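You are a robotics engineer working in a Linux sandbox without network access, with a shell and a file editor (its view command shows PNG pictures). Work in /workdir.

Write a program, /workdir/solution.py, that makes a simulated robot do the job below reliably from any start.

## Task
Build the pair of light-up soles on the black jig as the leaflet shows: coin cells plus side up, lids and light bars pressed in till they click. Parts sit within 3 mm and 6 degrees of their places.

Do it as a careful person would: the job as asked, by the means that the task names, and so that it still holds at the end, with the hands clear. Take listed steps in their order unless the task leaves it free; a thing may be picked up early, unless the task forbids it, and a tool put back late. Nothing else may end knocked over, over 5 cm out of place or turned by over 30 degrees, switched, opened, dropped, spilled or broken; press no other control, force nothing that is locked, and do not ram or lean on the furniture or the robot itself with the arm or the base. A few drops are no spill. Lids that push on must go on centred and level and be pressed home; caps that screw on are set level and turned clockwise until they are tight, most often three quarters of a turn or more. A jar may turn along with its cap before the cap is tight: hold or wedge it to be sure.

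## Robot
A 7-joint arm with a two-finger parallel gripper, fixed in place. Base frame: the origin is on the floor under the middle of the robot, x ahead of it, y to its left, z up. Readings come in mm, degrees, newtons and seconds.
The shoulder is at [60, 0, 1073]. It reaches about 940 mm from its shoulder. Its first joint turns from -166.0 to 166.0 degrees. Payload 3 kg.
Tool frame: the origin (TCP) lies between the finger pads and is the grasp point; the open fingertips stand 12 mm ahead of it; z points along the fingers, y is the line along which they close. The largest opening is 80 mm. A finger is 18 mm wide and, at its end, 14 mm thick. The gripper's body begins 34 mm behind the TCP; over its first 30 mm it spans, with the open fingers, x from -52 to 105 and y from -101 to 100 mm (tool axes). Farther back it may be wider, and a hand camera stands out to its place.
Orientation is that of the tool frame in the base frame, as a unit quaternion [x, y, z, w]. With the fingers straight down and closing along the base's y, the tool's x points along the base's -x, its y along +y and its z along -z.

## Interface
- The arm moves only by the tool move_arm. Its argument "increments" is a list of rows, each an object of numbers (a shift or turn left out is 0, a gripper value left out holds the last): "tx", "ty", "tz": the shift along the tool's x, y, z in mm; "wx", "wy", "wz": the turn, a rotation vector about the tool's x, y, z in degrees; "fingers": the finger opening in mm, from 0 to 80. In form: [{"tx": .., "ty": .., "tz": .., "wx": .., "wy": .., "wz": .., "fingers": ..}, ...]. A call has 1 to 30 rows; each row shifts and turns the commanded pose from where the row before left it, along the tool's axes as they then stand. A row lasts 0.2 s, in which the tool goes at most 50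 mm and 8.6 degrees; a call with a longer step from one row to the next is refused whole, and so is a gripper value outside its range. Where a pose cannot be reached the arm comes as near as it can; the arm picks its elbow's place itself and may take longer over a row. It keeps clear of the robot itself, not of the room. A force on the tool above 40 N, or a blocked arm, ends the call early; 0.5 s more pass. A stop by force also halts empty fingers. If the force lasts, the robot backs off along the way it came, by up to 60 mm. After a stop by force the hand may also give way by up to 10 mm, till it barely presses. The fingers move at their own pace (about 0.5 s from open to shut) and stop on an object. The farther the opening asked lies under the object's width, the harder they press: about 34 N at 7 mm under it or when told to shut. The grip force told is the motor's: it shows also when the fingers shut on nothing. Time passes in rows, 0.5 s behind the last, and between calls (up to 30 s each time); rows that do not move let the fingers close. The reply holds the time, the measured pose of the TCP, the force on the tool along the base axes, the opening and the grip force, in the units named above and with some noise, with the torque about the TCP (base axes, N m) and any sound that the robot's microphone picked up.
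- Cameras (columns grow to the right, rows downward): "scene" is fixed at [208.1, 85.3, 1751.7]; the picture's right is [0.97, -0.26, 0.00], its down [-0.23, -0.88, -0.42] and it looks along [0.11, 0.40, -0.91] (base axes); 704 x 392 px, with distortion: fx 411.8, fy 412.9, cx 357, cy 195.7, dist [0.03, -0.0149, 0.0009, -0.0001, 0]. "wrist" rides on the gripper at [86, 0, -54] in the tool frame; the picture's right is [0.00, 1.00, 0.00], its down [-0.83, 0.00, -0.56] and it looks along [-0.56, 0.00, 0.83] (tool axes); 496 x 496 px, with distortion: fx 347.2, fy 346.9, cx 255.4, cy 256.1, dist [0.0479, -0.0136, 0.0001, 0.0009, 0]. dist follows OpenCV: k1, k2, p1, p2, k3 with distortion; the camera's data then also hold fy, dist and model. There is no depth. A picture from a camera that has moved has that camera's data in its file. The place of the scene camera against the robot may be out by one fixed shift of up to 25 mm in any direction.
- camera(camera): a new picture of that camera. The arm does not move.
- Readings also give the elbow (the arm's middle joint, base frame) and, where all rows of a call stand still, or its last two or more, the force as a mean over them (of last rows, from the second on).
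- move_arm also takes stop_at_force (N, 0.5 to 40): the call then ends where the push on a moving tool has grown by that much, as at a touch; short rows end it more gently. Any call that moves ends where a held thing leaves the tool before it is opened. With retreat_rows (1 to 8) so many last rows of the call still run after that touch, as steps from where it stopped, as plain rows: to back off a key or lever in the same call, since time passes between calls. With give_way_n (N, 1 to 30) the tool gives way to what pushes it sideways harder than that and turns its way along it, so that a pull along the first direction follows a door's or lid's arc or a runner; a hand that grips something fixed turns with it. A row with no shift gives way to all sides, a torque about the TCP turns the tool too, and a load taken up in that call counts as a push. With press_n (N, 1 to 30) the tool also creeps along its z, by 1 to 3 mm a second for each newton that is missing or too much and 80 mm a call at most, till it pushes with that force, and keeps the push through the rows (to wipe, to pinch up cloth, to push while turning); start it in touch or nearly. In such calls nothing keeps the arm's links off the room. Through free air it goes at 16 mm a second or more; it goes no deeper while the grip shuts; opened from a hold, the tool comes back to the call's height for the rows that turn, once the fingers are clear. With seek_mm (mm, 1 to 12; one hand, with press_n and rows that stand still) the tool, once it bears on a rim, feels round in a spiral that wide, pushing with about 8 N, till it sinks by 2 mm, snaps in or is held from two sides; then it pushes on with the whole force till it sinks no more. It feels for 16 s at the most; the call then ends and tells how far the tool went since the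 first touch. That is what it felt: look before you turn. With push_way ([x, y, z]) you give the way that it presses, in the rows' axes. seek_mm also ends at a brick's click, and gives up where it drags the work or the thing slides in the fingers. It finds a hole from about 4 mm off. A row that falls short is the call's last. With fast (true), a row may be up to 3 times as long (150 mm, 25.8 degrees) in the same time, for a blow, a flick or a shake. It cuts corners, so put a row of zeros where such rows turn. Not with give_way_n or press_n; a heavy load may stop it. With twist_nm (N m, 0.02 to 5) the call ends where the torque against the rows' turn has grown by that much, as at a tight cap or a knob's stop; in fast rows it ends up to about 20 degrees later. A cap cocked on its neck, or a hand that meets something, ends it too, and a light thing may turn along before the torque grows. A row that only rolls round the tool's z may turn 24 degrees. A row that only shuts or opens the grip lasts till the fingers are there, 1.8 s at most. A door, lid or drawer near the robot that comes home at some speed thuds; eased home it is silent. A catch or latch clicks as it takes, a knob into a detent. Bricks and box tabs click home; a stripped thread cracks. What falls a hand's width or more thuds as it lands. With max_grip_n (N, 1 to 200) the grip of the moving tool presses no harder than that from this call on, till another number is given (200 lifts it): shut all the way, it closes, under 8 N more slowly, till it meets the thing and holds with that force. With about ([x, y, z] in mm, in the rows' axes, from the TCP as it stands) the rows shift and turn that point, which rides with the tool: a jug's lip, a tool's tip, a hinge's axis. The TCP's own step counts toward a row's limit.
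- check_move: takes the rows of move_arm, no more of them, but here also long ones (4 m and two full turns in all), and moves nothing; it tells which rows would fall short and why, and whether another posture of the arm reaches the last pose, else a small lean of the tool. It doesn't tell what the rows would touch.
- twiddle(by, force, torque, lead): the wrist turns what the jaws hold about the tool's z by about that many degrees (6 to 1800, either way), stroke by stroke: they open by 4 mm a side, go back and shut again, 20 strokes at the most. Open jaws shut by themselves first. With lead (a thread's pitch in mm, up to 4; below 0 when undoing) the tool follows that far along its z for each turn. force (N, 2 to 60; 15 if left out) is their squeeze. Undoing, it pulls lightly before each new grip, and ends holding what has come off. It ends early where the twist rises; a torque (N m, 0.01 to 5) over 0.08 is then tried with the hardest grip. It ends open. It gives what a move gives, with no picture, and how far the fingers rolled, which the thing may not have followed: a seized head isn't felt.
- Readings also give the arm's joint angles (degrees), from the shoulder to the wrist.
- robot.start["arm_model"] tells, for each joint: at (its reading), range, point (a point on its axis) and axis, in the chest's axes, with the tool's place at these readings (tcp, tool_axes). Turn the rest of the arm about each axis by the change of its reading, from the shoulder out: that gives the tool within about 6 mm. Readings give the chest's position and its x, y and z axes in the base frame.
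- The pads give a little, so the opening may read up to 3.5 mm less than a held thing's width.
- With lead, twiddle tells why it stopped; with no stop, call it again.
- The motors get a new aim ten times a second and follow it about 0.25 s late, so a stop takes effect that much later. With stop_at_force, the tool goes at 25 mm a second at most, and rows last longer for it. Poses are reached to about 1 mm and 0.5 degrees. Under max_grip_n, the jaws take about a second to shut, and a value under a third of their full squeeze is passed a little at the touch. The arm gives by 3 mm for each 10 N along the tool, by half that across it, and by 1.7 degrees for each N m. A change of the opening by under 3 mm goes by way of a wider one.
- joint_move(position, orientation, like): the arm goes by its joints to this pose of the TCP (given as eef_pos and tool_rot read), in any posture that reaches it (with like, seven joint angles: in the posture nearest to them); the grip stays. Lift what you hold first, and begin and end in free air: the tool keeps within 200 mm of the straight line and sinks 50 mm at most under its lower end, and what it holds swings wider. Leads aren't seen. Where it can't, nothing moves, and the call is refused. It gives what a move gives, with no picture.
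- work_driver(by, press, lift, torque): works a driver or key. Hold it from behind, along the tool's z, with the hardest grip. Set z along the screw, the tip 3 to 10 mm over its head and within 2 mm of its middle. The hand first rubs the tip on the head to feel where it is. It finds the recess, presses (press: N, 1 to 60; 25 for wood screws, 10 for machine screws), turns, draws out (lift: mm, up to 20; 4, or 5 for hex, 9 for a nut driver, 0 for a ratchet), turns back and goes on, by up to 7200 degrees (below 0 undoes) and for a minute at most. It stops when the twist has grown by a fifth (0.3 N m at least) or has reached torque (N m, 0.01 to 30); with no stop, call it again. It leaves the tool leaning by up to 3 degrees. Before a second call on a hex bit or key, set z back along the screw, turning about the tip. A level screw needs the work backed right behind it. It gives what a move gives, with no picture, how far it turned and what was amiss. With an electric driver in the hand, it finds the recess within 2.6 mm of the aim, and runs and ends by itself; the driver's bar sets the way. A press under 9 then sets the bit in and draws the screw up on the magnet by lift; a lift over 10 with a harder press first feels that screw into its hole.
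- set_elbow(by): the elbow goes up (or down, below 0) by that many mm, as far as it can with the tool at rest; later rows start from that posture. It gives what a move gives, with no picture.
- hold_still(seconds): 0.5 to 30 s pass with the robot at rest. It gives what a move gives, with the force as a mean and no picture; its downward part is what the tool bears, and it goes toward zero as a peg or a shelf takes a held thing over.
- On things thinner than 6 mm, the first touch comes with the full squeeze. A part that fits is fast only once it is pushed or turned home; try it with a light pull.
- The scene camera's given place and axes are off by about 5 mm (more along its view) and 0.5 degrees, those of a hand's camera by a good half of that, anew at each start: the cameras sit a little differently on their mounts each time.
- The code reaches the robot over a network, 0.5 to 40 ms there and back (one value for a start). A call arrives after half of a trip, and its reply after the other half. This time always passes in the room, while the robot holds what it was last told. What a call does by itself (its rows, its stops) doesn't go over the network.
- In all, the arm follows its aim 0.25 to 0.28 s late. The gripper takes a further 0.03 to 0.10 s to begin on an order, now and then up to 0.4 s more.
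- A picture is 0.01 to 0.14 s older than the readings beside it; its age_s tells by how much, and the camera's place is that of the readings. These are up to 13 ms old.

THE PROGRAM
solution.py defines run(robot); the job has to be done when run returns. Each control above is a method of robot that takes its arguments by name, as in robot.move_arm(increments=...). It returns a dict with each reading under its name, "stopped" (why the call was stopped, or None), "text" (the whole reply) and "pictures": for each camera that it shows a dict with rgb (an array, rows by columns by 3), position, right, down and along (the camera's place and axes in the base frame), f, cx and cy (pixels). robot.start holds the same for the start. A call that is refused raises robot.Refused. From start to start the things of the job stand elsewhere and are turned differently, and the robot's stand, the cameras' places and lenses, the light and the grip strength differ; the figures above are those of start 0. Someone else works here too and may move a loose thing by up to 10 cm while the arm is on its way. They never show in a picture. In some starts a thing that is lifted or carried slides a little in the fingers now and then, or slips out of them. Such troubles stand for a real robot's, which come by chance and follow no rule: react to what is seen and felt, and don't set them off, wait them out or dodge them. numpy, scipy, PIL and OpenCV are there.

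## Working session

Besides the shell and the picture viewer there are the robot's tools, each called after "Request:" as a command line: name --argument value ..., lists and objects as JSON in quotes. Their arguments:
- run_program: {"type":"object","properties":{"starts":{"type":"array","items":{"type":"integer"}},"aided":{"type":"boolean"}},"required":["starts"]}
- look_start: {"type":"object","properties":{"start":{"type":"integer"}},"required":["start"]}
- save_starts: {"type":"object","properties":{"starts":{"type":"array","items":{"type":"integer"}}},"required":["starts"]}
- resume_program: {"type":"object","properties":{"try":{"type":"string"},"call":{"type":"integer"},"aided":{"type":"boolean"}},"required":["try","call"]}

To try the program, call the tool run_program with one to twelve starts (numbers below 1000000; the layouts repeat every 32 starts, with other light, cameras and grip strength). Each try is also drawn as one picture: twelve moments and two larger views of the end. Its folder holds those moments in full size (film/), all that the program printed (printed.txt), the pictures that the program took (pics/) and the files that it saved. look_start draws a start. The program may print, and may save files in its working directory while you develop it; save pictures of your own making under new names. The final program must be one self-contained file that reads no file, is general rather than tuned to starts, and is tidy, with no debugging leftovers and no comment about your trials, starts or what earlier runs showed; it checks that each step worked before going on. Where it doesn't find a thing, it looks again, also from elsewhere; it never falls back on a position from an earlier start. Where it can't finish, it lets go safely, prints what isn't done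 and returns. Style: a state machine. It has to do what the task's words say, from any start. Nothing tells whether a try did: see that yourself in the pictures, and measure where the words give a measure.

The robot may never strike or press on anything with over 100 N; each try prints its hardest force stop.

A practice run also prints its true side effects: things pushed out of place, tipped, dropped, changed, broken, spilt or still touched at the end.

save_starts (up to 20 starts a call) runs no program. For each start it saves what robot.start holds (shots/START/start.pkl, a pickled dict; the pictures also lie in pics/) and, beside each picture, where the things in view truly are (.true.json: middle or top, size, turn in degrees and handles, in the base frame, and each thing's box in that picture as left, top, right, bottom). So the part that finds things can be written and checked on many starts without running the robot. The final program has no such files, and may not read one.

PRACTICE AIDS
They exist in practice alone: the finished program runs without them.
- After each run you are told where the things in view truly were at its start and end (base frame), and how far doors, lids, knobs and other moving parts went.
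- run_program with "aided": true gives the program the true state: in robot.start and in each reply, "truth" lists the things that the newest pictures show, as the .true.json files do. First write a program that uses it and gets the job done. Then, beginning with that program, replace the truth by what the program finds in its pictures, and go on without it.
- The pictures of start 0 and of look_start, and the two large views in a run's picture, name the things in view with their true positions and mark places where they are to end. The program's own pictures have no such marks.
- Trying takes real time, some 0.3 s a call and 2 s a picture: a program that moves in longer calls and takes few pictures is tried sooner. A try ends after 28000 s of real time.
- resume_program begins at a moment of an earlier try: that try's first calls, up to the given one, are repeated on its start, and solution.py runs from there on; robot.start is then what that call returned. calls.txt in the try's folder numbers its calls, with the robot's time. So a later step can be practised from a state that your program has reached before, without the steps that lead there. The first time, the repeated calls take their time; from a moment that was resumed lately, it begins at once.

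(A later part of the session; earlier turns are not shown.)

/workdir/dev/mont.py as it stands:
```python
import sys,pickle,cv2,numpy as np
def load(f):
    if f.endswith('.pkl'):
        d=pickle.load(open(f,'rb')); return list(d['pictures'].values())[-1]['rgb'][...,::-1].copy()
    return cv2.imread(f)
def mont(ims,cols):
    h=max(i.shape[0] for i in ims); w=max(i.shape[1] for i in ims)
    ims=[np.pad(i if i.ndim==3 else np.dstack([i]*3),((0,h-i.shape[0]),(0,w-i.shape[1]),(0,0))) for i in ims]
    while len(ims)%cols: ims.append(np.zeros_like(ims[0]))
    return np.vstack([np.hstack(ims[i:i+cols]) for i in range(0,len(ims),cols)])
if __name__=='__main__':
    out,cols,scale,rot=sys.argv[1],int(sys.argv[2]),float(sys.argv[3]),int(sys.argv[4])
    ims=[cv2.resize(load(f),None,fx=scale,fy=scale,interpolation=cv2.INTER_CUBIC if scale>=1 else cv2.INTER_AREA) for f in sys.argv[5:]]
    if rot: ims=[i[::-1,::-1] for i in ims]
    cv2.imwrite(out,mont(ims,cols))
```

```bash
cd /workdir; python3 - <<'EOF'
import pickle,glob,numpy as np,os
from scipy.spatial.transform import Rotation as Rot
np.set_printoptions(suppress=True,linewidth=200)
fs=sorted(glob.glob('runs/005_start0/*.pose'),key=lambda f:pickle.load(open(f,'rb'))[2]['t'])
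A=[];b=[];D=[];Ms=[]
for f in fs:
    p,R,last=pickle.load(open(f,'rb')); c=pickle.load(open(f[:-5]+'.pkl','rb'))['pictures']['wrist']
    Rt=Rot.from_quat(last['tool_rot']).as_matrix(); Rc=np.array([c['right'],c['down'],c['along']]).T
    A.append(np.hstack([Rt,np.eye(3)])); b.append(c['position']-last['eef_pos']); D.append((f,p,R,last,c,Rt,Rc)); Ms.append(Rt.T@Rc)
x=np.linalg.lstsq(np.vstack(A),np.hstack(b),rcond=None)[0]; print(x)
M=Rot.from_matrix(Ms).mean().as_matrix(); print(M.round(5))
for f,p,R,last,c,Rt,Rc in D[::2]:
    Rt2=Rc@M.T; pt=c['position']-Rt2@x[:3]
    print(os.path.basename(f)[:-5].ljust(7),'cam-eef',(pt-last['eef_pos']).round(1),Rot.from_matrix(Rt2@Rt.T).as_rotvec(degrees=True).round(2),'cam-cmd',(pt-p).round(1),Rot.from_matrix(Rt2@R.T).as_rotvec(degrees=True).round(2))
print(last['text'])
for i in range(8):
    d=pickle.load(open(f'shots/{i}/start.pkl','rb')); c=d['pictures']['wrist']; print((c['position']-d['eef_pos']).round(1),c['right'],c['along'],c['f'],c['fy'],c['cx'],c['cy'],c['dist'])
EOF
```

```text
[ 86.15475488  -0.01458543 -54.19209092   0.29875266   0.86299197   0.20133638]
[[-0.0011  -0.82689 -0.56236]
 [ 1.      -0.00067 -0.00097]
 [ 0.00043 -0.56236  0.82689]]
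jig0    cam-eef [ 0.2  1.1 -0.1] [ 0.02 -0.13 -0.06] cam-cmd [0.3 1.7 1.1] [-0.12 -0.22 -0.  ]
jig2    cam-eef [0.1 0.6 0.3] [-0.05 -0.05  0.03] cam-cmd [0.3 0.6 1.1] [-0.29 -0.07 -0.28]
jig4    cam-eef [0.5 1.  0.2] [-0.02 -0.08 -0.06] cam-cmd [0.6 1.7 0.2] [-0.03 -0.26 -0.21]
jig6    cam-eef [0.6 0.8 0.4] [-0.04 -0.15 -0.01] cam-cmd [1.6 1.1 0.8] [-0.02 -0.39  0.11]
jig8    cam-eef [0.2 1.1 0.5] [ 0.   -0.13  0.01] cam-cmd [0.1 0.8 1.2] [ 0.   -0.19 -0.02]
jig10   cam-eef [0.1 0.4 0.3] [ 0.02 -0.02  0.05] cam-cmd [1.5 0.5 0.4] [-0.02 -0.02  0.24]
jig12   cam-eef [0.2 0.8 0.1] [-0.1  -0.04 -0.04] cam-cmd [0.4 1.3 0.5] [-0.11 -0.37  0.17]
jig14   cam-eef [0.5 0.8 0.1] [-0.   -0.06 -0.05] cam-cmd [0.7 0.7 0.8] [-0.05 -0.08 -0.14]
jig16   cam-eef [0.2 1.1 0.1] [-0.02 -0.14 -0.03] cam-cmd [0.8 0.7 1. ] [-0.24 -0.17 -0.03]
jig18   cam-eef [0.4 0.7 0. ] [-0.02 -0.06 -0.03] cam-cmd [0.1 0.9 1.4] [-0.   -0.22  0.01]
soleL1  cam-eef [0.4 0.8 0.2] [ 0.01 -0.08  0.01] cam-cmd [ 0.6  0.2 -0.5] [-0.04 -0.23 -0.1 ]
soleL3  cam-eef [0.6 1.1 0. ] [-0.12 -0.1   0.03] cam-cmd [ 1.5  0.3 -0.3] [-0.24 -0.38  0.02]
soleL5  cam-eef [ 0.4  0.5 -0.2] [-0.08 -0.09  0.03] cam-cmd [ 0.1  0.4 -0.5] [ 0.07 -0.32 -0.03]
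soleR1  cam-eef [0.5 0.9 0.5] [ 0.02 -0.15 -0.01] cam-cmd [0.1 0.9 2. ] [-0.28 -0.32 -0.12]
soleR3  cam-eef [0.2 0.8 0.2] [-0.12 -0.01  0.03] cam-cmd [ 0.1 -0.1  1.5] [-0.07 -0.49  0.24]
soleR5  cam-eef [0.5 0.9 0.1] [-0.1  -0.04  0.05] cam-cmd [ 0.3 -0.1  1.4] [-0.13 -0.47 -0.17]
cell1   cam-eef [0.9 0.7 0.4] [ 0.05 -0.04 -0.04] cam-cmd [0.8 0.3 1.9] [-0.09 -0.13 -0.04]
cell3   cam-eef [0.3 0.8 0.3] [ 0.01  0.01 -0.01] cam-cmd [ 0.2 -0.2  2.1] [-0.09 -0.45 -0.09]
pad1    cam-eef [0.3 0.9 0.4] [-0.04 -0.03 -0.05] cam-cmd [ 0.  -0.5  1.9] [ 0.18 -0.28  0.19]
pad3    cam-eef [0.5 0.9 0.4] [ 0.05 -0.09  0.02] cam-cmd [-0.2  0.2  1.6] [-0.06 -0.68 -0.03]
red1    cam-eef [0.3 0.7 0.4] [-0.01 -0.06  0.06] cam-cmd [ 0.2 -0.   0.8] [-0.35 -0.31 -0.21]
red3    cam-eef [0.4 0.7 0.3] [ 0.05 -0.01  0.02] cam-cmd [ 0.  -0.3  1.2] [ 0.02 -0.48 -0.13]
lid1    cam-eef [0.4 0.8 0.1] [ 0.03 -0.1   0.03] cam-cmd [0.2 0.1 1.2] [-0.13 -0.3  -0.04]
lid3    cam-eef [0.3 1.4 0.1] [-0.02  0.03 -0.09] cam-cmd [ 0.2 -0.7  0.5] [-0.   -0.44  0.01]
case1   cam-eef [0.6 0.7 0.3] [ 0.01 -0.09 -0.08] cam-cmd [0.2 0.3 0.4] [-0.09 -0.42 -0.18]
case3   cam-eef [0.3 0.7 0.3] [ 0.01 -0.1  -0.05] cam-cmd [ 0.3 -0.7 -0.2] [-0.18 -0.47 -0.09]
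blue1   cam-eef [ 0.4  0.9 -0. ] [-0.12 -0.07  0.  ] cam-cmd [ 1.1  0.8 -1.2] [-0.08 -0.18 -0.2 ]
blue3   cam-eef [0.1 1.  0.1] [-0.04 -0.1  -0.04] cam-cmd [ 0.7  0.6 -1.2] [ 0.29 -0.41 -0.44]
t: 148.6
eef_pos: [123.2, 465.3, 816.4]
tool_rot: [-0.649, 0.747, 0.09, 0.107]
contact_force: [0.2, 0.2, 0.2]
moment: [0.04, 0.0, 0.0]
opening: 79.9
finger_force: 0.1
joint angles: [47.4, 20.7, 23.5, 143.6, -72.5, 4.9, 58.3]
elbow: [156.1, 158.5, 1340.1]
joints allow a turn about the tool's z of: [170.0, -270.0]
chest position: [-0.0, -0.0, 1073.1]
chest axes: [[1.0, 0.0, 0.0], [0.0, 1.0, 0.0], [0.0, 0.0, 1.0]]
[-85.7   1.1  54.1] [0.0009 1.     0.0001] [ 0.5634 -0.0005 -0.8262] 347.2 346.9 255.4 256.1 [ 0.0479 -0.0136  0.0001  0.0009  0.    ]
[-85.3   0.   54.2] [-0.0009  1.      0.0003] [ 0.5627  0.0008 -0.8267] 347.2 346.9 255.4 256.1 [ 0.0479 -0.0136  0.0001  0.0009  0.    ]
[-86.5   1.1  54.3] [0.0012 1.     0.0017] [ 0.5619  0.0007 -0.8272] 347.2 346.9 255.4 256.1 [ 0.0479 -0.0136  0.0001  0.0009  0.    ]
[-86.7   0.2  54. ] [-0.0019  1.      0.0013] [ 0.5618  0.0021 -0.8272] 347.2 346.9 255.4 256.1 [ 0.0479 -0.0136  0.0001  0.0009  0.    ]
[-86.9   0.   54.2] [-0.0009  1.     -0.0002] [ 0.5625  0.0003 -0.8268] 347.2 346.9 255.4 256.1 [ 0.0479 -0.0136  0.0001  0.0009  0.    ]
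[-85.9  -0.8  54.5] [ 0.0002  1.     -0.0019] [ 0.5618 -0.0016 -0.8273] 347.2 346.9 255.4 256.1 [ 0.0479 -0.0136  0.0001  0.0009  0.    ]
[-85.9   1.2  54.5] [-0.0002  1.     -0.0004] [ 0.5605 -0.0001 -0.8281] 347.2 346.9 255.4 256.1 [ 0.0479 -0.0136  0.0001  0.0009  0.    ]
[-86.4   0.8  54.2] [-0.0002  1.     -0.0009] [ 0.5624 -0.0006 -0.8269] 347.2 346.9 255.4 256.1 [ 0.0479 -0.0136  0.0001  0.0009  0.    ]
```

```bash
cd /workdir; cat > dev/vis0.py <<'EOF'
import numpy as np, cv2, pickle, glob
from scipy.spatial.transform import Rotation as Rot
from scipy.ndimage import map_coordinates
class V:
    def __init__(s,f,he=np.zeros(6)):
        c=pickle.load(open(f,'rb'))['pictures']['wrist']; s.rgb=c['rgb']; s.c=c
        u,_,vt=np.linalg.svd(np.array([c['right'],c['down'],c['along']]).T); s.R0=u@vt; s.p0=np.array(c['position']); s.set(he); s.intr=np.zeros(5)
    def set(s,he):
        s.R=s.R0@Rot.from_rotvec(he[3:6],degrees=True).as_matrix(); s.p=s.p0+s.R0@he[:3]
    def proj(s,P):
        q=(P-s.p)@s.R; x=q[...,0]/q[...,2]; y=q[...,1]/q[...,2]; k1,k2,p1,p2,k3=s.c['dist']; r=x*x+y*y; i=s.intr
        g=1+r*(k1+i[4]+r*k2)
        return np.stack([(s.c['f']+i[0])*(x*g+2*p1*x*y+p2*(r+2*x*x))+s.c['cx']+i[2],(s.c['fy']+i[1])*(y*g+p1*(r+2*y*y)+2*p2*x*y)+s.c['cy']+i[3]],-1)
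    def ortho(s,c,yaw,w,h,res):
        xs=(np.arange(int(w/res)+1))*res-w/2; ys=h/2-np.arange(int(h/res)+1)*res
        X,Y=np.meshgrid(xs,ys); P=np.stack([X,Y,0*X],-1)@Rz(yaw).T+c
        m=s.proj(P).astype(np.float32); return cv2.remap(s.rgb,m[...,0],m[...,1],cv2.INTER_CUBIC)
def Rz(a): return Rot.from_euler('z',a,degrees=True).as_matrix()
EOF
python3 - <<'EOF'
import sys; sys.path.insert(0,'dev')
from vis0 import *; from mont import mont
from scipy.optimize import least_squares
vs=[V(f'runs/005_start0/jig{k}.pkl') for k in range(19)]
o=vs[0].ortho(np.array([376,449,748.]),-44.8,260,260,0.25)
cv2.imwrite('pics/a.png',o[...,::-1])
EOF
```

```text
(no output)
```

View /workdir/pics/a.png

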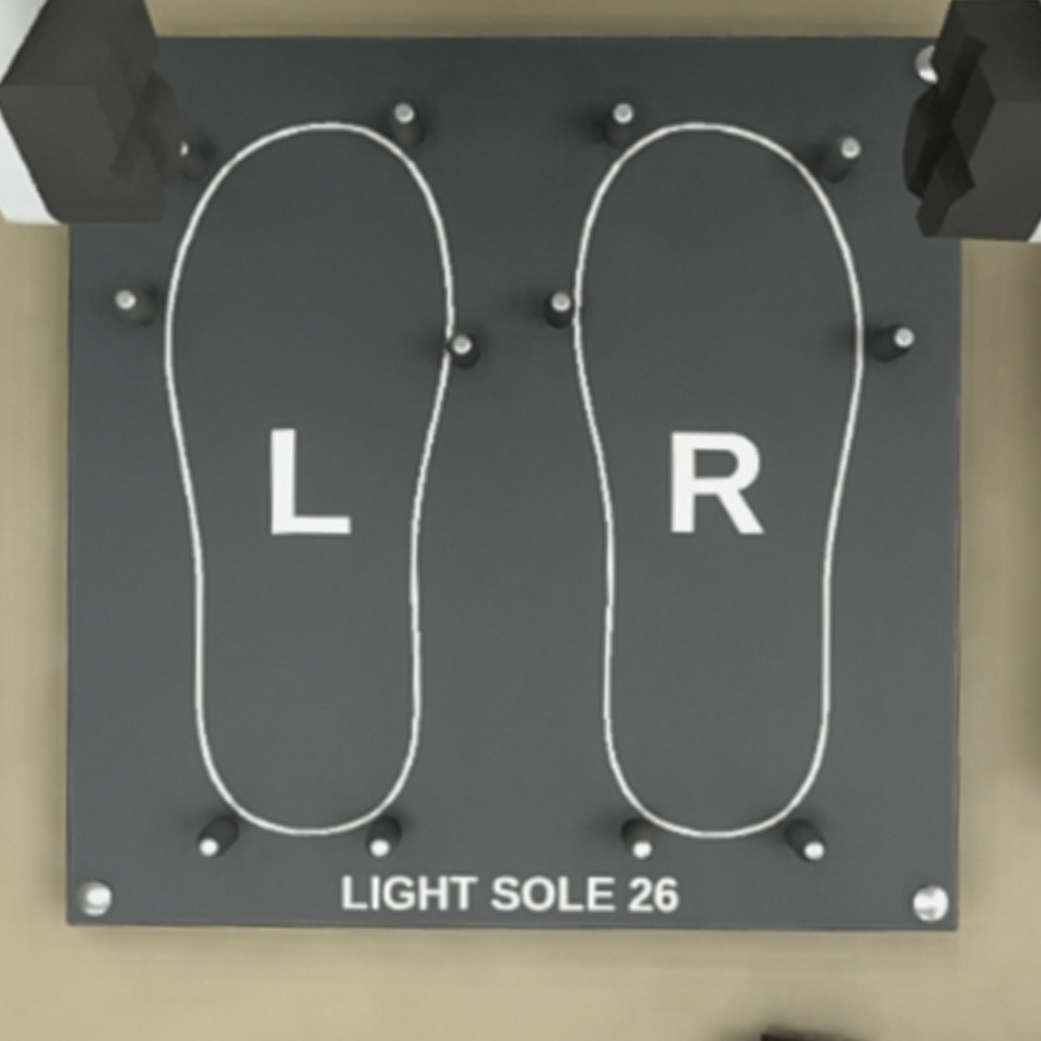

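```bash
cd /workdir; cat > dev/ba_jig.py <<'EOF'
import sys; sys.path.insert(0,'dev')
from vis0 import *; from mont import mont
from scipy.optimize import least_squares
from scipy.interpolate import CubicSpline
from scipy.ndimage import gaussian_filter1d
np.set_printoptions(suppress=True,linewidth=200,precision=2)
vs=[V(f'runs/005_start0/jig{k}.pkl') for k in range(19)]
pts=np.array([(712,835),(770,821),(810,778),(826,710),(827,620),(833,530),(848,440),(860,350),(853,270),(825,196),(770,141),(703,125),(645,140),(600,194),(580,270),(579,350),(595,440),(609,530),(609,620),(607,710),(619,778),(656,821)],float)
c=np.array([514,483.]); ctrl=(pts-c)*[.25,-.25]
def outline(ctrl,n=220):
    C=np.vstack([ctrl,ctrl[:1]]); s=CubicSpline(np.arange(len(C)),C,bc_type='periodic'); t=np.linspace(0,len(ctrl),n,endpoint=False)
    T=s(t,1); T/=np.linalg.norm(T,axis=1)[:,None]; return s(t),T
ctrl,T0=outline(ctrl,36); N0=T0[:,::-1]*[1,-1]
def model(x):
    P,T=outline(ctrl+N0*x[10:46,None]); P=np.vstack([P,P*[-1,1]]); T=np.vstack([T,T*[-1,1]])
    R=Rz(x[9]); return np.c_[P,0*P[:,0]]@R.T+x[6:9],np.c_[T,0*T[:,0]]@R.T
x=np.zeros(46+5+6*19); x[6:10]=[*(np.array([376,449,748.])+Rz(-44.8)@[-1.5,9.25,0]),-45.1]
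def setv(x,k):
    vs[k].set(x[:6]+x[51+6*k:57+6*k]); vs[k].intr=x[46:51]
def measure(x,rng):
    P,T=model(x); obs=[]
    for k,v in enumerate(vs):
        setv(x,k); q=v.proj(P); t=v.proj(P+.1*T)-q; t/=np.linalg.norm(t,axis=1)[:,None]; n=t[:,::-1]*[1,-1]
        s=np.arange(-rng-4,rng+4.01,.25); g=v.rgb.astype(float).mean(2)
        S=q[:,None]+n[:,None]*s[:,None]; pr=map_coordinates(g,[S[...,1],S[...,0]],order=1,mode='nearest')
        r=-gaussian_filter1d(pr,4,axis=1,order=2,mode='nearest')*16; r[:,:16]=0;r[:,-16:]=0
        i=r.argmax(1).clip(16,len(s)-17); a=np.arange(len(i)); d=.5*(r[a,i-1]-r[a,i+1])/(r[a,i-1]-2*r[a,i]+r[a,i+1]-1e-9)
        ok=(r[a,i]>15)&(abs(q-248)<240).all(1)&~((q[:,1]>355)&(abs(q[:,0]-255)>120))&(pr[a,i-16]<120)&(pr[a,i+16]<120)
        obs.append((ok,(q+n*(s[i]+.25*d)[:,None])[ok],n[ok]))
    return obs
def res(x,obs):
    P,T=model(x); out=[]
    for k,(ok,q,n) in enumerate(obs):
        setv(x,k); out.append(((vs[k].proj(P[ok])-q)*n).sum(1))
    return out
def solve(x,obs,free,fs):
    def f(y):
        z=x.copy(); z[free]=y; r=np.hstack(res(z,obs)); r=np.sign(r)*fs*np.sqrt(np.log1p((r/fs)**2))
        return np.r_[r,(z[51:].reshape(-1,6)/[.15,.15,.15,.04,.04,.04]).ravel()*.5]
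    z=x.copy(); z[free]=least_squares(f,x[free],max_nfev=12).x; return z
for rng,free,fs in [(14,range(10),3),(8,range(10),1),(4,range(46),.5),(2,range(46),.3)]:
    obs=measure(x,rng); x=solve(x,obs,list(free),fs); print(x[:10],np.array([np.median(abs(r)) for r in res(x,obs)]))
x1=solve(x,obs,list(range(51)),.3); print('intr',x1[:10],x1[46:51],np.array([np.median(abs(r)) for r in res(x1,obs)]))
x2=solve(x,obs,list(range(46))+list(range(51,len(x))),.3); print('views',x2[:10],np.array([np.median(abs(r)) for r in res(x2,obs)])); print(x2[51:].reshape(-1,6).std(0).round(3).tolist())
x3=solve(x2,obs,list(range(len(x))),.3); print('both',x3[:10],x3[46:51],np.array([np.median(abs(r)) for r in res(x3,obs)]))
C=ctrl+N0*x2[10:46,None]; print(C.round(2).tolist()); P,_=outline(C); print(P.min(0),P.max(0))
pickle.dump((x2,C),open('dev/jig_ba.pkl','wb'))
EOF
time python3 dev/ba_jig.py
```

```text
[ -0.47  -2.47  -2.69  -0.13   0.47  -0.07 378.82 456.7  750.09 -44.93] [0.45 0.58 0.56 0.41 0.49 0.54 0.45 0.47 0.45 0.51 0.64 0.43 0.48 0.56 0.41 0.55 0.59 0.41 0.37]
[ -0.39  -2.53  -2.4   -0.14   0.45  -0.09 378.82 456.68 750.   -44.89] [0.42 0.53 0.55 0.39 0.46 0.51 0.41 0.36 0.48 0.39 0.65 0.36 0.39 0.51 0.33 0.48 0.47 0.32 0.35]
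[ -0.56  -2.22  -3.35  -0.08   0.48  -0.05 375.57 453.43 750.18 -44.94] [0.22 0.32 0.22 0.11 0.15 0.21 0.11 0.19 0.39 0.17 0.14 0.06 0.17 0.13 0.17 0.28 0.28 0.15 0.08]
[ -0.55  -2.26  -3.4   -0.09   0.48  -0.03 376.55 454.39 750.19 -44.96] [0.22 0.31 0.23 0.1  0.14 0.21 0.1  0.21 0.44 0.15 0.13 0.06 0.18 0.11 0.18 0.26 0.3  0.13 0.07]
intr [ -0.52  -2.26  -3.31   0.05   0.41   0.01 376.73 454.59 750.24 -45.  ] [-0.65 -0.69 -0.42 -0.87 -0.  ] [0.21 0.3  0.24 0.09 0.14 0.21 0.1  0.2  0.44 0.14 0.14 0.07 0.19 0.12 0.18 0.27 0.29 0.12 0.07]
views [ -0.14  -2.03  -3.65  -0.06   0.41   0.04 376.69 454.78 750.4  -45.04] [0.04 0.06 0.06 0.06 0.05 0.06 0.06 0.06 0.09 0.08 0.07 0.05 0.07 0.05 0.07 0.05 0.07 0.06 0.06]
[0.089, 0.103, 0.145, 0.035, 0.018, 0.018]
both [ -0.25  -2.18  -3.34  -0.03   0.39   0.02 376.75 454.83 750.32 -45.03] [ 0.05  0.06 -0.32 -0.36 -0.  ] [0.05 0.05 0.05 0.06 0.05 0.07 0.05 0.07 0.08 0.08 0.07 0.05 0.07 0.05 0.07 0.05 0.06 0.05 0.06]
[[49.5, -85.29], [58.0, -84.48], [65.86, -81.58], [72.23, -75.66], [76.54, -67.01], [78.58, -55.64], [78.81, -41.99], [78.79, -27.92], [79.35, -14.21], [81.36, -0.55], [83.9, 13.3], [86.23, 27.16], [86.93, 40.19], [85.55, 52.3], [82.34, 64.07], [77.05, 75.37], [68.88, 85.03], [58.2, 90.66], [47.27, 92.6], [37.18, 91.04], [28.34, 85.29], [21.73, 75.79], [17.95, 64.26], [16.21, 52.18], [16.07, 40.14], [17.85, 27.33], [20.88, 13.53], [23.56, -0.38], [24.66, -14.18], [24.51, -27.92], [23.99, -42.02], [23.97, -55.59], [25.55, -66.74], [29.2, -74.97], [34.6, -80.65], [41.47, -83.81]]
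[ 15.91 -85.31] [86.95 92.6 ]
real	0m10.682s
user	0m17.908s
sys	0m0.196s
```

```bash
cd /workdir; python3 - <<'EOF'
import sys; sys.path.insert(0,'dev')
from vis0 import *; from mont import mont
x,C=pickle.load(open('dev/jig_ba.pkl','rb'))
ims=[]
for n,c,y in(('soleL',(246,597),-44),('soleR',(506,325),-50)):
    for k in (0,3):
        v=V(f'runs/005_start0/{n}{k}.pkl',x[:6]); o=v.ortho(np.array([*c,762.2]),y,80,190,0.2)[...,::-1].copy()
        for i in range(0,951,50): o[i,::8]=(0,0,255)
        for i in range(0,401,50): o[::8,i]=(0,0,255)
        ims.append(o)
cv2.imwrite('pics/a.png',mont(ims,4))
from mont import load
ims=[cv2.resize(load(f'runs/005_start0/{n}.pkl')[190:320,190:320][::-1,::-1],None,fx=3,fy=3,interpolation=cv2.INTER_CUBIC) for n in 'case0 case1 case3 cell3'.split()]
ims=[(255*(i/255.)**.6).astype(np.uint8) for i in ims]
cv2.imwrite('pics/e.png',mont(ims,4))
EOF
```

```text
(no output)
```

View /workdir/pics/a.png

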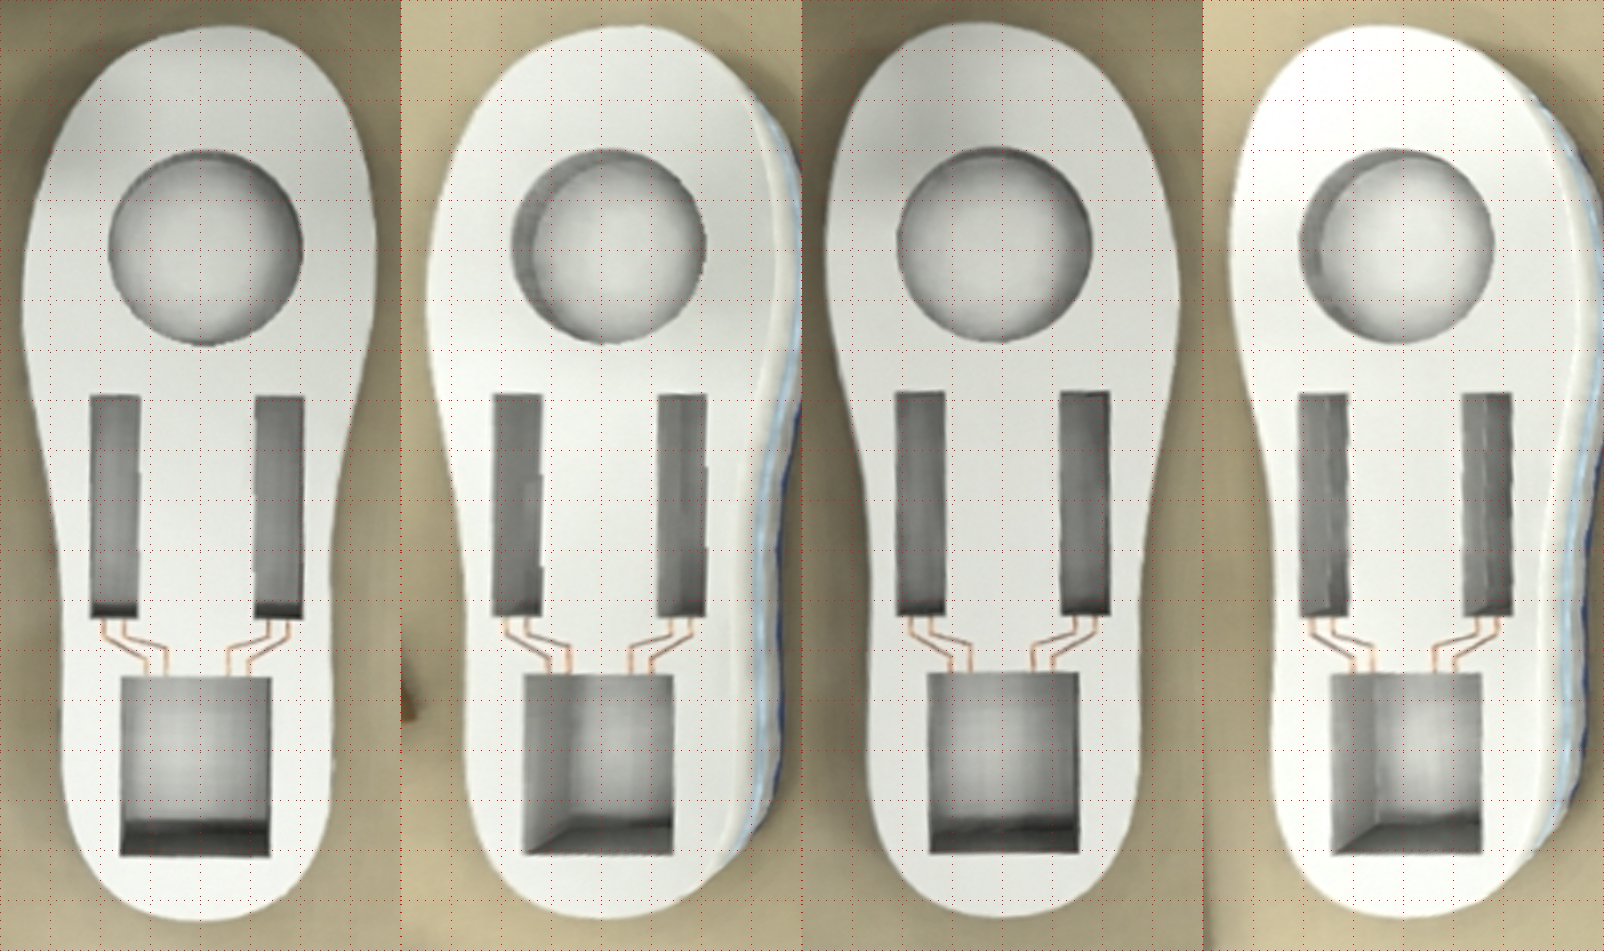

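View /workdir/pics/e.png

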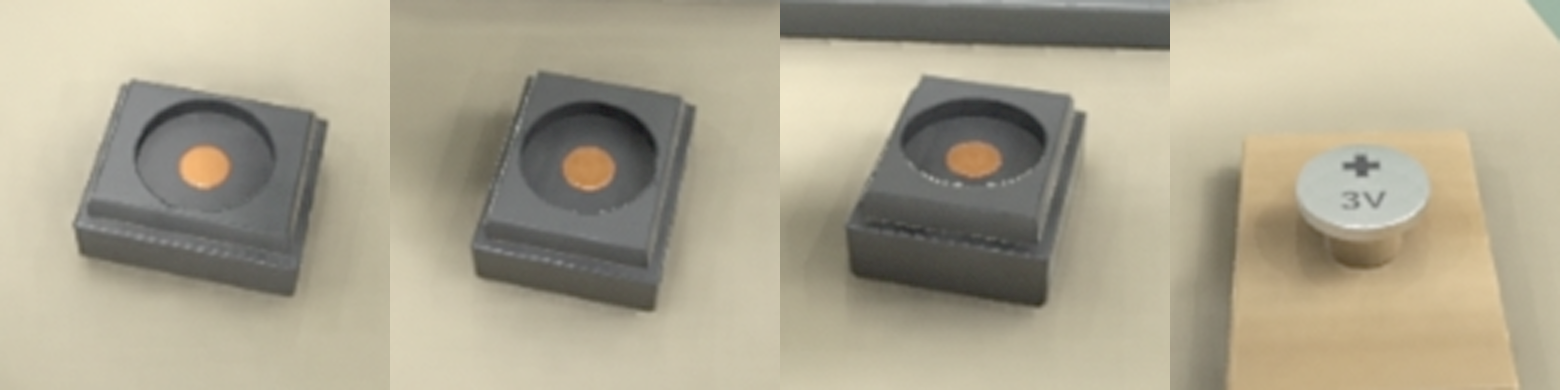

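```bash
cd /workdir; mkdir -p src; cat > src/a_geom.py <<'EOF'
import cv2
import numpy as np
from scipy.interpolate import CubicSpline
from scipy.ndimage import gaussian_filter1d
from scipy.optimize import least_squares
from scipy.spatial.transform import Rotation

# ---------------------------------------------------------------- geometry
# Lengths are in mm, angles in degrees; a pose is a 4 x 4 matrix.

UP = np.array([0.0, 0.0, 1.0])


def frame(place=(0, 0, 0), turn=(0, 0, 0)):
    """The pose with this origin and rotation vector."""
    pose = np.eye(4)
    pose[:3, :3] = cv2.Rodrigues(np.radians(np.asarray(turn, float)))[0]
    pose[:3, 3] = place
    return pose


def level(place, yaw=0.0):
    return frame(place, (0, 0, yaw))


def inverse(pose):
    return np.linalg.inv(pose)


def apply(pose, points):
    return np.asarray(points, float) @ pose[:3, :3].T + pose[:3, 3]


def shifted(pose, by):
    return frame(by) @ pose


def at_height(pose, z):
    return shifted(pose, (0, 0, z - pose[2, 3]))


def turn_of(pose):
    return Rotation.from_matrix(pose[:3, :3]).as_rotvec(degrees=True)


def yaw_of(pose):
    return np.degrees(np.arctan2(-pose[0, 1], pose[1, 1]))


def tilt_of(pose):
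    return np.degrees(np.arccos(np.clip(pose[2, 2], -1, 1)))


def wrap(angle, period=360.0):
    return (angle + period / 2) % period - period / 2


def unit(vectors):
    return vectors / (np.linalg.norm(vectors, axis=-1, keepdims=True) + 1e-12)


def gap(a, b):
    """The level distance between the origins of two poses."""
    return float(np.hypot(*(a[:2, 3] - b[:2, 3])))


def lifted(points, z):
    points = np.asarray(points, float)
    return np.concatenate([points, np.full(points.shape[:-1] + (1,), float(z))], -1)


def behind_box(eye, points, low, high):
    """Which of the points a box hides from the eye."""
    way = points - eye
    way = np.where(abs(way) < 1e-9, 1e-9, way)
    a, b = (np.asarray(low) - eye) / way, (np.asarray(high) - eye) / way
    enter, leave = np.minimum(a, b).max(-1), np.maximum(a, b).min(-1)
    return (enter < leave) & (enter < 1) & (leave > 0)


EOF
cat > src/c_view.py <<'EOF'
# ---------------------------------------------------------------- pictures


def camera_pose(picture):
    u, _, vt = np.linalg.svd(np.array([picture[k] for k in ("right", "down", "along")], float).T)
    pose = frame(picture["position"])
    pose[:3, :3] = u @ vt
    return pose


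class View:
    """A picture with its camera; for the hand camera also the tool's pose and opening."""

    def __init__(self, picture, tool=None, opening=None):
        self.rgb = np.asarray(picture["rgb"], np.float32)
        self.told = camera_pose(picture)
        self.pose = self.told
        self.focal = np.array([picture["f"], picture.get("fy", picture["f"])], float)
        self.middle = np.array([picture["cx"], picture["cy"]], float)
        self.dist = np.array(picture.get("dist", np.zeros(5)), float)
        self.size = np.array(self.rgb.shape[1::-1])
        self.tool, self.opening = tool, opening

    @property
    def eye(self):
        return self.pose[:3, 3]

    def project(self, points):
        q = (points - self.eye) @ self.pose[:3, :3]
        depth = np.maximum(q[..., 2], 1e-3)
        x, y = np.clip(q[..., 0] / depth, -1.5, 1.5), np.clip(q[..., 1] / depth, -1.5, 1.5)
        k1, k2, p1, p2, k3 = self.dist
        r = x * x + y * y
        s = np.minimum(r, 2.0)
        gain = 1 + s * (k1 + s * (k2 + s * k3))
        u = x * gain + 2 * p1 * x * y + p2 * (r + 2 * x * x)
        v = y * gain + 2 * p2 * x * y + p1 * (r + 2 * y * y)
        return np.stack([u, v], -1) * self.focal + self.middle

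    def on_plane(self, pixels, z):
        """Where the rays through these pixels meet the level plane at height z."""
        matrix = np.diag([*self.focal, 1.0])
        matrix[:2, 2] = self.middle
        flat = cv2.undistortPoints(np.asarray(pixels, float).reshape(-1, 1, 2), matrix, self.dist)
        rays = lifted(flat[:, 0], 1) @ self.pose[:3, :3].T
        return self.eye + rays * ((z - self.eye[2]) / np.minimum(rays[:, 2:], -1e-3))

    def sees(self, points, border=4):
        """Which points lie in the picture and not behind a finger."""
        pixels = self.project(points)
        seen = ((pixels > border) & (pixels < self.size - 1 - border)).all(-1)
        if self.tool is not None:
            to_tool = inverse(self.tool)
            eye, local = apply(to_tool, self.eye), apply(to_tool, points)
            out = np.array([0, self.opening / 2, 0])
            for mirror in ((1, 1, 1), (1, -1, 1)):
                for low, high in FINGER_SHADE:
                    seen &= ~behind_box(eye * mirror, local * mirror, low + out, high + out)
        return seen

    def colours(self, pixels, image=None):
        grid = np.asarray(pixels, np.float32)
        rows = grid if grid.ndim == 3 else grid[None]
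        got = cv2.remap(self.rgb if image is None else image, rows, None, cv2.INTER_LINEAR,
                        borderMode=cv2.BORDER_REPLICATE)
        return got if grid.ndim == 3 else got[0]

    def across(self, points, tangents, reach):
        """Colour profiles across lines: their middles, normals, offsets in pixels, colours."""
        pixels = self.project(points)
        normals = unit(self.project(points + 0.1 * tangents) - pixels)[:, ::-1] * (1, -1)
        offsets = np.arange(-reach, reach + 0.01, PROFILE_STEP)
        return pixels, normals, offsets, self.colours(pixels[:, None] + normals[:, None] * offsets[:, None])


PROFILE_STEP = 0.25
FINGER_SHADE = [((-12, -2, -10), (12, 18, 14)), ((-14, 0, -25), (14, 30, -4)), ((-16, 0, -45), (16, 50, -20))]


def peaks(response, offsets, reach):
    """For each row, the offset and height of the best peak within reach (height 0: none)."""
    inner = response[:, 1:-1]
    is_peak = (inner >= response[:, :-2]) & (inner > response[:, 2:]) & (abs(offsets[1:-1]) <= reach)
    best = (inner * is_peak * (1 - 0.5 * (offsets[1:-1] / reach) ** 2)).argmax(1)
    rows = np.arange(len(best))
    a, b, c = response[rows, best], response[rows, best + 1], response[rows, best + 2]
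    fine = np.clip(0.5 * (a - c) / np.minimum(a - 2 * b + c, -1e-9), -1, 1)
    return offsets[best + 1] + fine * PROFILE_STEP, b * is_peak[rows, best]


def find_edges(view, points, tangents, reach):
    """The picture's edges near these model edges: pixels, normals and steepness."""
    pixels, normals, offsets, profile = view.across(points, tangents, reach + 2.5)
    slope = gaussian_filter1d(profile, 0.6 / PROFILE_STEP, axis=1, order=1, mode="nearest") / PROFILE_STEP
    offset, strength = peaks(np.linalg.norm(slope, axis=2), offsets, reach)
    return pixels + normals * offset[:, None], normals, strength


EDGE_FLOOR = 6.0


def fit(shape, pose, views, slack, reaches=(6, 3, 2, 1.5), axes=None, shades=()):
    """Moves a shape until its edges lie on those of the pictures.

    slack: how far the pose may be out along and about the axes (the base's unless given).
    shades: (pose, low, high) of boxes that may hide it.
    Returns the pose and the share of its visible edges that the pictures bear out.
    """
    axes = np.eye(3) if axes is None else axes
    slack = np.asarray(slack, float)
    start, change, support = pose, np.zeros(6), 0.0
    for reach in reaches:
        matches, count = [], 0
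        for view in views:
            seen = shape.visible(pose, view, shades)
            count += seen.sum()
            if seen.any():
                pixels, normals, strength = find_edges(
                    view, apply(pose, shape.points[seen]), shape.tangents[seen] @ pose[:3, :3].T, reach)
                found = strength > EDGE_FLOOR
                trust = np.minimum(strength[found] / 25, 1) ** 2
                matches.append((view, shape.points[seen][found], pixels[found], normals[found], trust))
        if sum(len(m[1]) for m in matches) < 12:
            return pose, 0.0
        for scale in (reach / 2, reach / 3, reach / 4):
            rows, misses = [], []
            for view, local, pixels, normals, _ in matches:
                points = apply(pose, local)
                at = view.project(points)
                pull = np.stack([((view.project(points + 0.1 * e) - at) * normals).sum(1) * 10
                                 for e in np.eye(3)], 1)
                rows.append(np.c_[pull @ axes, np.radians(np.cross(points - pose[:3, 3], pull)) @ axes])
                misses.append(((pixels - at) * normals).sum(1))
            rows, miss = np.vstack(rows) * slack, np.hstack(misses)
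            weight = 2 * np.hstack([m[4] for m in matches]) / (1 + (miss / scale) ** 2)
            change += np.linalg.solve(rows.T * weight @ rows + np.eye(6), rows.T @ (weight * miss) - change)
            move = change * slack
            pose = frame(start[:3, 3] + axes @ move[:3], axes @ move[3:]) @ shifted(start, -start[:3, 3])
        support = (abs(miss) < 0.9).sum() / count
    return pose, support


EOF
cat > src/b_shapes.py <<'EOF'
# ---------------------------------------------------------------- shapes


def rectangle(width, length, middle=(0, 0), step=1.0, corner=1.0):
    """Points and anticlockwise tangents along a rectangle, short of its corners."""
    corners = np.array([(-1, -1), (1, -1), (1, 1), (-1, 1)]) * (width / 2, length / 2) + middle
    points, tangents = [], []
    for a, b in zip(corners, np.roll(corners, -1, 0)):
        side, way = np.linalg.norm(b - a), unit(b - a)
        for s in np.linspace(corner, side - corner, max(3, int(side / step))):
            points.append(a + s * way)
            tangents.append(way)
    return np.array(points), np.array(tangents)


def circle(diameter, middle=(0, 0), step=1.0):
    angle = np.linspace(0, 2 * np.pi, int(np.pi * diameter / step), endpoint=False)
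    out = np.c_[np.cos(angle), np.sin(angle)]
    return out * diameter / 2 + middle, out[:, ::-1] * (-1, 1)


def smooth_loop(knots, count):
    curve = CubicSpline(np.arange(len(knots) + 1), np.vstack([knots, knots[:1]]), bc_type="periodic")
    at = np.linspace(0, len(knots), count, endpoint=False)
    return curve(at), unit(curve(at, 1))


class Shape:
    """A part's edges as points, each with its tangent and the normals of the two faces there."""

    def __init__(self):
        self.points, self.tangents, self.face_a, self.face_b = (np.zeros((0, 3)) for _ in range(4))
        self.solids = []

    def _add(self, points, tangents, face_a, face_b):
        for name, rows in zip(("points", "tangents", "face_a", "face_b"), (points, tangents, face_a, face_b)):
            setattr(self, name, np.vstack([getattr(self, name), np.broadcast_to(rows, points.shape)]))
        return self

    def mark(self, loop, z):
        """A print or a pocket's rim on a face that looks up."""
        return self._add(lifted(loop[0], z), lifted(loop[1], 0), UP, UP)

    def rim(self, loop, z, facing):
        """The edge between an upright wall and a face that looks up (1) or down (-1)."""
        tangents = lifted(loop[1], 0)
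        return self._add(lifted(loop[0], z), tangents, np.cross(tangents, UP), facing * UP)

    def disc(self, diameter, low, high):
        return self.rim(circle(diameter), low, -1).rim(circle(diameter), high, 1)

    def block(self, width, length, low, high, foot=True, round_by=0.1):
        self.rim(rectangle(width, length), high, 1)
        if foot:
            self.rim(rectangle(width, length), low, -1)
        heights = np.arange(low + 1, high - 0.9, 1.0)
        for sx in (-1, 1):
            for sy in (-1, 1):
                corner = (sx * (width / 2 - round_by), sy * (length / 2 - round_by), 0)
                self._add(heights[:, None] * UP + corner, UP, (sx, 0, 0), (0, sy, 0))
        self.solids.append((np.array([-width / 2, -length / 2, low]) + 0.25,
                            np.array([width / 2, length / 2, high]) - 0.25))
        return self

    def visible(self, pose, view, shades=()):
        """Edges that show clearly: those of the outline, and those between two well-seen faces."""
        eye = apply(inverse(pose), view.eye)
        to_eye = unit(eye - self.points)
        a, b = (self.face_a * to_eye).sum(1), (self.face_b * to_eye).sum(1)
        seen = (np.maximum(a, b) > 0) & ((np.minimum(a, b) <= 0) | (np.minimum(a, b) > 0.25))
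        for low, high in self.solids:
            seen &= ~behind_box(eye, self.points, low, high)
        points = apply(pose, self.points)
        for where, low, high in shades:
            to_box = inverse(where)
            seen &= ~behind_box(apply(to_box, view.eye), apply(to_box, points), low, high)
        return seen & view.sees(points)


EOF
cat > dev/dims.py <<'EOF'
import pickle,sys; sys.path.insert(0,'dev')
from mont import mont
for f in('a_geom','b_shapes','c_view'): exec(open(f'src/{f}.py').read())
np.set_printoptions(suppress=True,linewidth=200,precision=2)
x,C=pickle.load(open('dev/jig_ba.pkl','rb'))
MOUNT=frame((86.15,0,-54.2))@frame(turn=(0,-34.22,0))@frame(turn=(0,0,90))
def load(n):
    v=View(pickle.load(open(f'runs/005_start0/{n}.pkl','rb'))['pictures']['wrist']); v.pose=v.told@frame(x[:3],x[3:6]); v.tool=v.told@inverse(MOUNT); v.opening=80; return v
ims=[]
def est(name,n,make,d0,pose,draw=True):
    vs=[load(f'{name}{k}') for k in range(n)]; d=np.array(d0,float)
    pose,s=fit(make(d),pose,vs,[3,3,.3,0,0,3],(4,3,2))
    nv=len(vs); y=np.r_[np.zeros(4+3*nv),d]
    def pv(y,k): return shifted(pose@level(y[:3],y[3]),y[4+3*k:7+3*k])
    for it in range(3):
        dd=y[4+3*nv:].copy(); sh=make(dd); ob=[]
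        G=[(make(dd+1e-6*e).points-sh.points)/1e-6 for e in np.eye(len(dd))]
        for k,v in enumerate(vs):
            p=pv(y,k); se=np.nonzero(sh.visible(p,v))[0]; q,nn,st=find_edges(v,apply(p,sh.points[se]),sh.tangents[se]@p[:3,:3].T,2); ok=st>6; ob.append((se[ok],q[ok],nn[ok],np.minimum(st[ok]/25,1)))
        def f(y):
            P=sh.points+np.tensordot(y[4+3*nv:]-dd,G,1)
            r=np.hstack([((v.project(apply(pv(y,k),P[o[0]]))-o[1])*o[2]).sum(1)*o[3] for k,(v,o) in enumerate(zip(vs,ob))])
            return np.r_[np.sign(r)*.4*np.sqrt(np.log1p((r/.4)**2)),y[4:4+3*nv]/.15*.7,(y[4+3*nv:]-d0)*.2,y[3]*.01]
        y=least_squares(f,y).x
    p=pose@level(y[:3],y[3]); print(name,p[:3,3],round(yaw_of(p),2),'dims',y[4+3*nv:],'sup',round(s,2),np.median(abs(f(y))).round(2))
    print('   single',[ (np.r_[(q:=fit(sh,p,[v],[3,3,.01,0,0,3]))[0][:2,3]-p[:2,3],yaw_of(q[0])-yaw_of(p),q[1]]).round(2).tolist() for v in vs])
    return p,vs,y[4+3*nv:]
def sole(sg): return lambda d:Shape().mark(rectangle(d[0],d[1],(sg*.5,-58.3)),22).mark(rectangle(d[2],d[3],(sg*d[4],d[5])),22).mark(rectangle(d[2],d[3],(sg*d[6],d[5])),22).mark(circle(d[7],(sg*d[8],d[9])),22)
for n,sg,p in(('soleL',-1,level((246,597,740.3),-44)),('soleR',1,level((506,325,740.3),-50))):
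    p,vs,d=est(n,6,sole(sg),[30.1,36.1,9.8,44.6,16.9,-6.3,-15.9,39,-1.1,45.6],p)
    o,t=smooth_loop((C-(51.4,3.65))*(sg,1),200); sh=Shape().rim((o,t*sg),22,1)
    for v in (vs[0],vs[5]):
        q,s=fit(sh,p,[v],[2,2,2,0,0,2],(3,2,2)); print('  outline',(inverse(p)@q)[:3,3],round(yaw_of(inverse(p)@q),2),round(s,2))
est('case',4,lambda d:Shape().block(d[0],d[1],0,d[2]).block(d[3],d[4],d[2],d[5],foot=False).mark(circle(d[6]),d[5]).mark(circle(d[7]),d[8]),[29.1,35.1,10.5,25.1,31.1,15.6,22,8,11.5],level((317,288,740.3),125))
est('lid',4,lambda d:Shape().block(d[0],d[1],0,d[2]),[29.1,35.1,8.6],level((426,119,740.3),-143))
est('pad',4,lambda d:Shape().disc(d[0],0,d[1]),[38.1,12.1],level((540,193,740.3),0))
est('cell',4,lambda d:Shape().disc(d[0],0,d[1]),[20.1,3.2],level((606,299,757.3),0))
est('cell',4,lambda d:Shape().block(d[0],d[1],0,d[2]),[40.1,60.1,8.2],level((606,299,740.3),-59))
def bar(d):
    s=Shape().block(d[0],d[1],0,d[2])
    for k in(-1,0,1): s.mark(rectangle(d[3],d[3],(0,k*d[4])),d[5])
    return s
est('red',4,bar,[9.1,44.1,12.6,4.5,14,12.8],level((431,185,740.3),-47))
est('blue',4,bar,[9.1,44.1,12.6,4.5,14,12.8],level((125,483,740.3),100))
EOF
time python3 dev/dims.py
```

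```text
soleL [246.16 597.09 740.1 ] -44.23 dims [ 30.16  36.14   9.82  44.67  16.98  -6.39 -15.97  39.03  -0.97  45.47] sup 0.99 0.09
   single [[-0.26, 0.06, -0.03, 1.0], [0.13, 0.0, 0.05, 1.0], [-0.02, -0.05, -0.01, 0.98], [0.19, 0.11, -0.02, 1.0], [-0.06, 0.04, -0.01, 1.0], [0.11, -0.22, 0.02, 1.0]]
  outline [-0.48  0.27  0.62] -0.02 0.92
  outline [0.11 0.16 0.63] 0.06 1.0
soleR [506.25 325.71 740.14] -49.76 dims [ 30.33  36.35  10.    44.92  16.95  -6.45 -15.95  39.22  -1.    45.36] sup 1.0 0.1
   single [[0.07, 0.13, -0.04, 1.0], [0.31, -0.08, -0.01, 1.0], [-0.12, 0.05, 0.09, 1.0], [0.06, -0.24, -0.0, 1.0], [0.01, 0.04, -0.02, 1.0], [-0.01, -0.04, -0.01, 1.0]]
  outline [0.48 0.52 0.46] 0.01 0.98
  outline [0.73 0.23 0.66] 0.05 1.0
case [318.04 288.18 738.6 ] 125.07 dims [28.42 34.65 12.56 23.86 29.34 17.26 21.32  8.   11.5 ] sup 0.54 0.2
   single [[0.02, -0.32, -0.01, 0.88], [-0.11, 0.21, 0.12, 0.93], [0.11, -0.02, -0.09, 0.86], [0.19, 0.19, -0.2, 0.88]]
lid [426.26 119.31 740.59] -142.85 dims [28.97 34.79  8.31] sup 0.8 0.1
   single [[0.02, -0.06, -0.0, 0.77], [0.18, -0.08, -0.09, 0.83], [0.09, -0.21, -0.01, 0.84], [-0.33, 0.19, 0.0, 0.95]]
pad [540.9  194.01 739.21] -28.68 dims [38.25 10.92] sup 0.77 0.09
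   single [[0.05, -0.37, -9.7, 0.81], [-0.3, -0.0, 8.04, 0.76], [0.11, -0.04, -8.72, 0.79], [-0.18, 0.07, 6.75, 0.75]]
cell [606.78 299.45 758.11] 0.29 dims [19.9   2.33] sup 0.77 0.15
   single [[-0.22, 0.06, 0.12, 0.84], [0.35, 0.05, -0.82, 0.83], [-0.04, 0.09, 2.39, 0.87], [-0.13, -0.15, 0.07, 0.86]]
cell [606.75 299.33 740.87] -58.58 dims [39.53 59.12  7.04] sup 0.63 0.17
   single [[-0.04, 0.1, 0.12, 0.96], [0.31, 0.05, -0.06, 0.99], [-0.07, 0.08, -0.05, 0.9], [-0.26, -0.08, 0.02, 0.97]]
red [431.26 185.51 741.9 ] -47.18 dims [ 8.48 43.39 10.62  4.2  13.96 11.61] sup 0.51 0.19
   single [[-0.02, -0.03, -0.1, 0.99], [-0.06, -0.04, -0.05, 0.86], [0.3, -0.23, -0.58, 0.69], [0.1, 0.11, 0.09, 0.92]]
blue [125.41 483.75 739.61] 100.47 dims [ 8.94 42.91 12.9   4.2  13.98 13.72] sup 0.67 0.19
   single [[0.07, -0.08, -0.01, 0.72], [-0.17, -0.08, -0.03, 0.84], [0.16, 0.16, -0.27, 0.74], [0.05, 0.07, 0.46, 0.91]]
real	0m4.015s
user	0m7.304s
sys	0m0.084s
```

```bash
cd /workdir; cat > dev/draw.py <<'EOF'
import numpy as np, cv2
def overlay(L,v,items,half=55,S=4,gamma=.8,found=True,shades=()):
    ap=L['apply']; c=v.project(ap(items[0][1],items[0][0].points).mean(0)).round().astype(int)
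    im=np.pad(v.rgb,((half,half),(half,half),(0,0)))
    c=np.clip(c,0,v.size-1)
    im=im[c[1]:c[1]+2*half,c[0]:c[0]+2*half]; im=cv2.resize((255*(im/255)**gamma).astype(np.uint8)[...,::-1],None,fx=S,fy=S,interpolation=cv2.INTER_CUBIC).copy()
    for sh,p in items:
        se=sh.visible(p,v,shades)
        if not se.any(): continue
        P=ap(p,sh.points[se]); q=v.project(P)
        for a in q: cv2.circle(im,tuple(((a-c+half+.5)*S-.5).round().astype(int).tolist()),1,(255,0,255),-1)
        if found:
            e,n,st=L['find_edges'](v,P,sh.tangents[se]@p[:3,:3].T,2)
            for a in e[st>6]: cv2.circle(im,tuple(((a-c+half+.5)*S-.5).round().astype(int).tolist()),0,(255,255,0),-1)
    return im[::-1,::-1]
EOF
cat >> dev/dims.py <<'EOF'
from draw import overlay
ims=[]
for n,sh,p in [('case',Shape().block(29,35,0,10.5).block(24.5,30.5,10.5,15.5,foot=False).mark(circle(21.5),15.5).mark(circle(8),11.5),level((317.8,288.2,740.2),125)),('red',bar([9,44,12.5,4.2,14,13]),level((431.3,185.5,740.2),-47.2)),('pad',Shape().disc(38,0,12),level((540.8,194,740.2)))]:
    for k in (0,1,3): ims.append(overlay(globals(),load(f'{n}{k}'),[(sh,p)]))
cv2.imwrite('pics/a.png',mont(ims,3))
EOF
python3 dev/dims.py >/dev/null
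```

```text
(no output)
```

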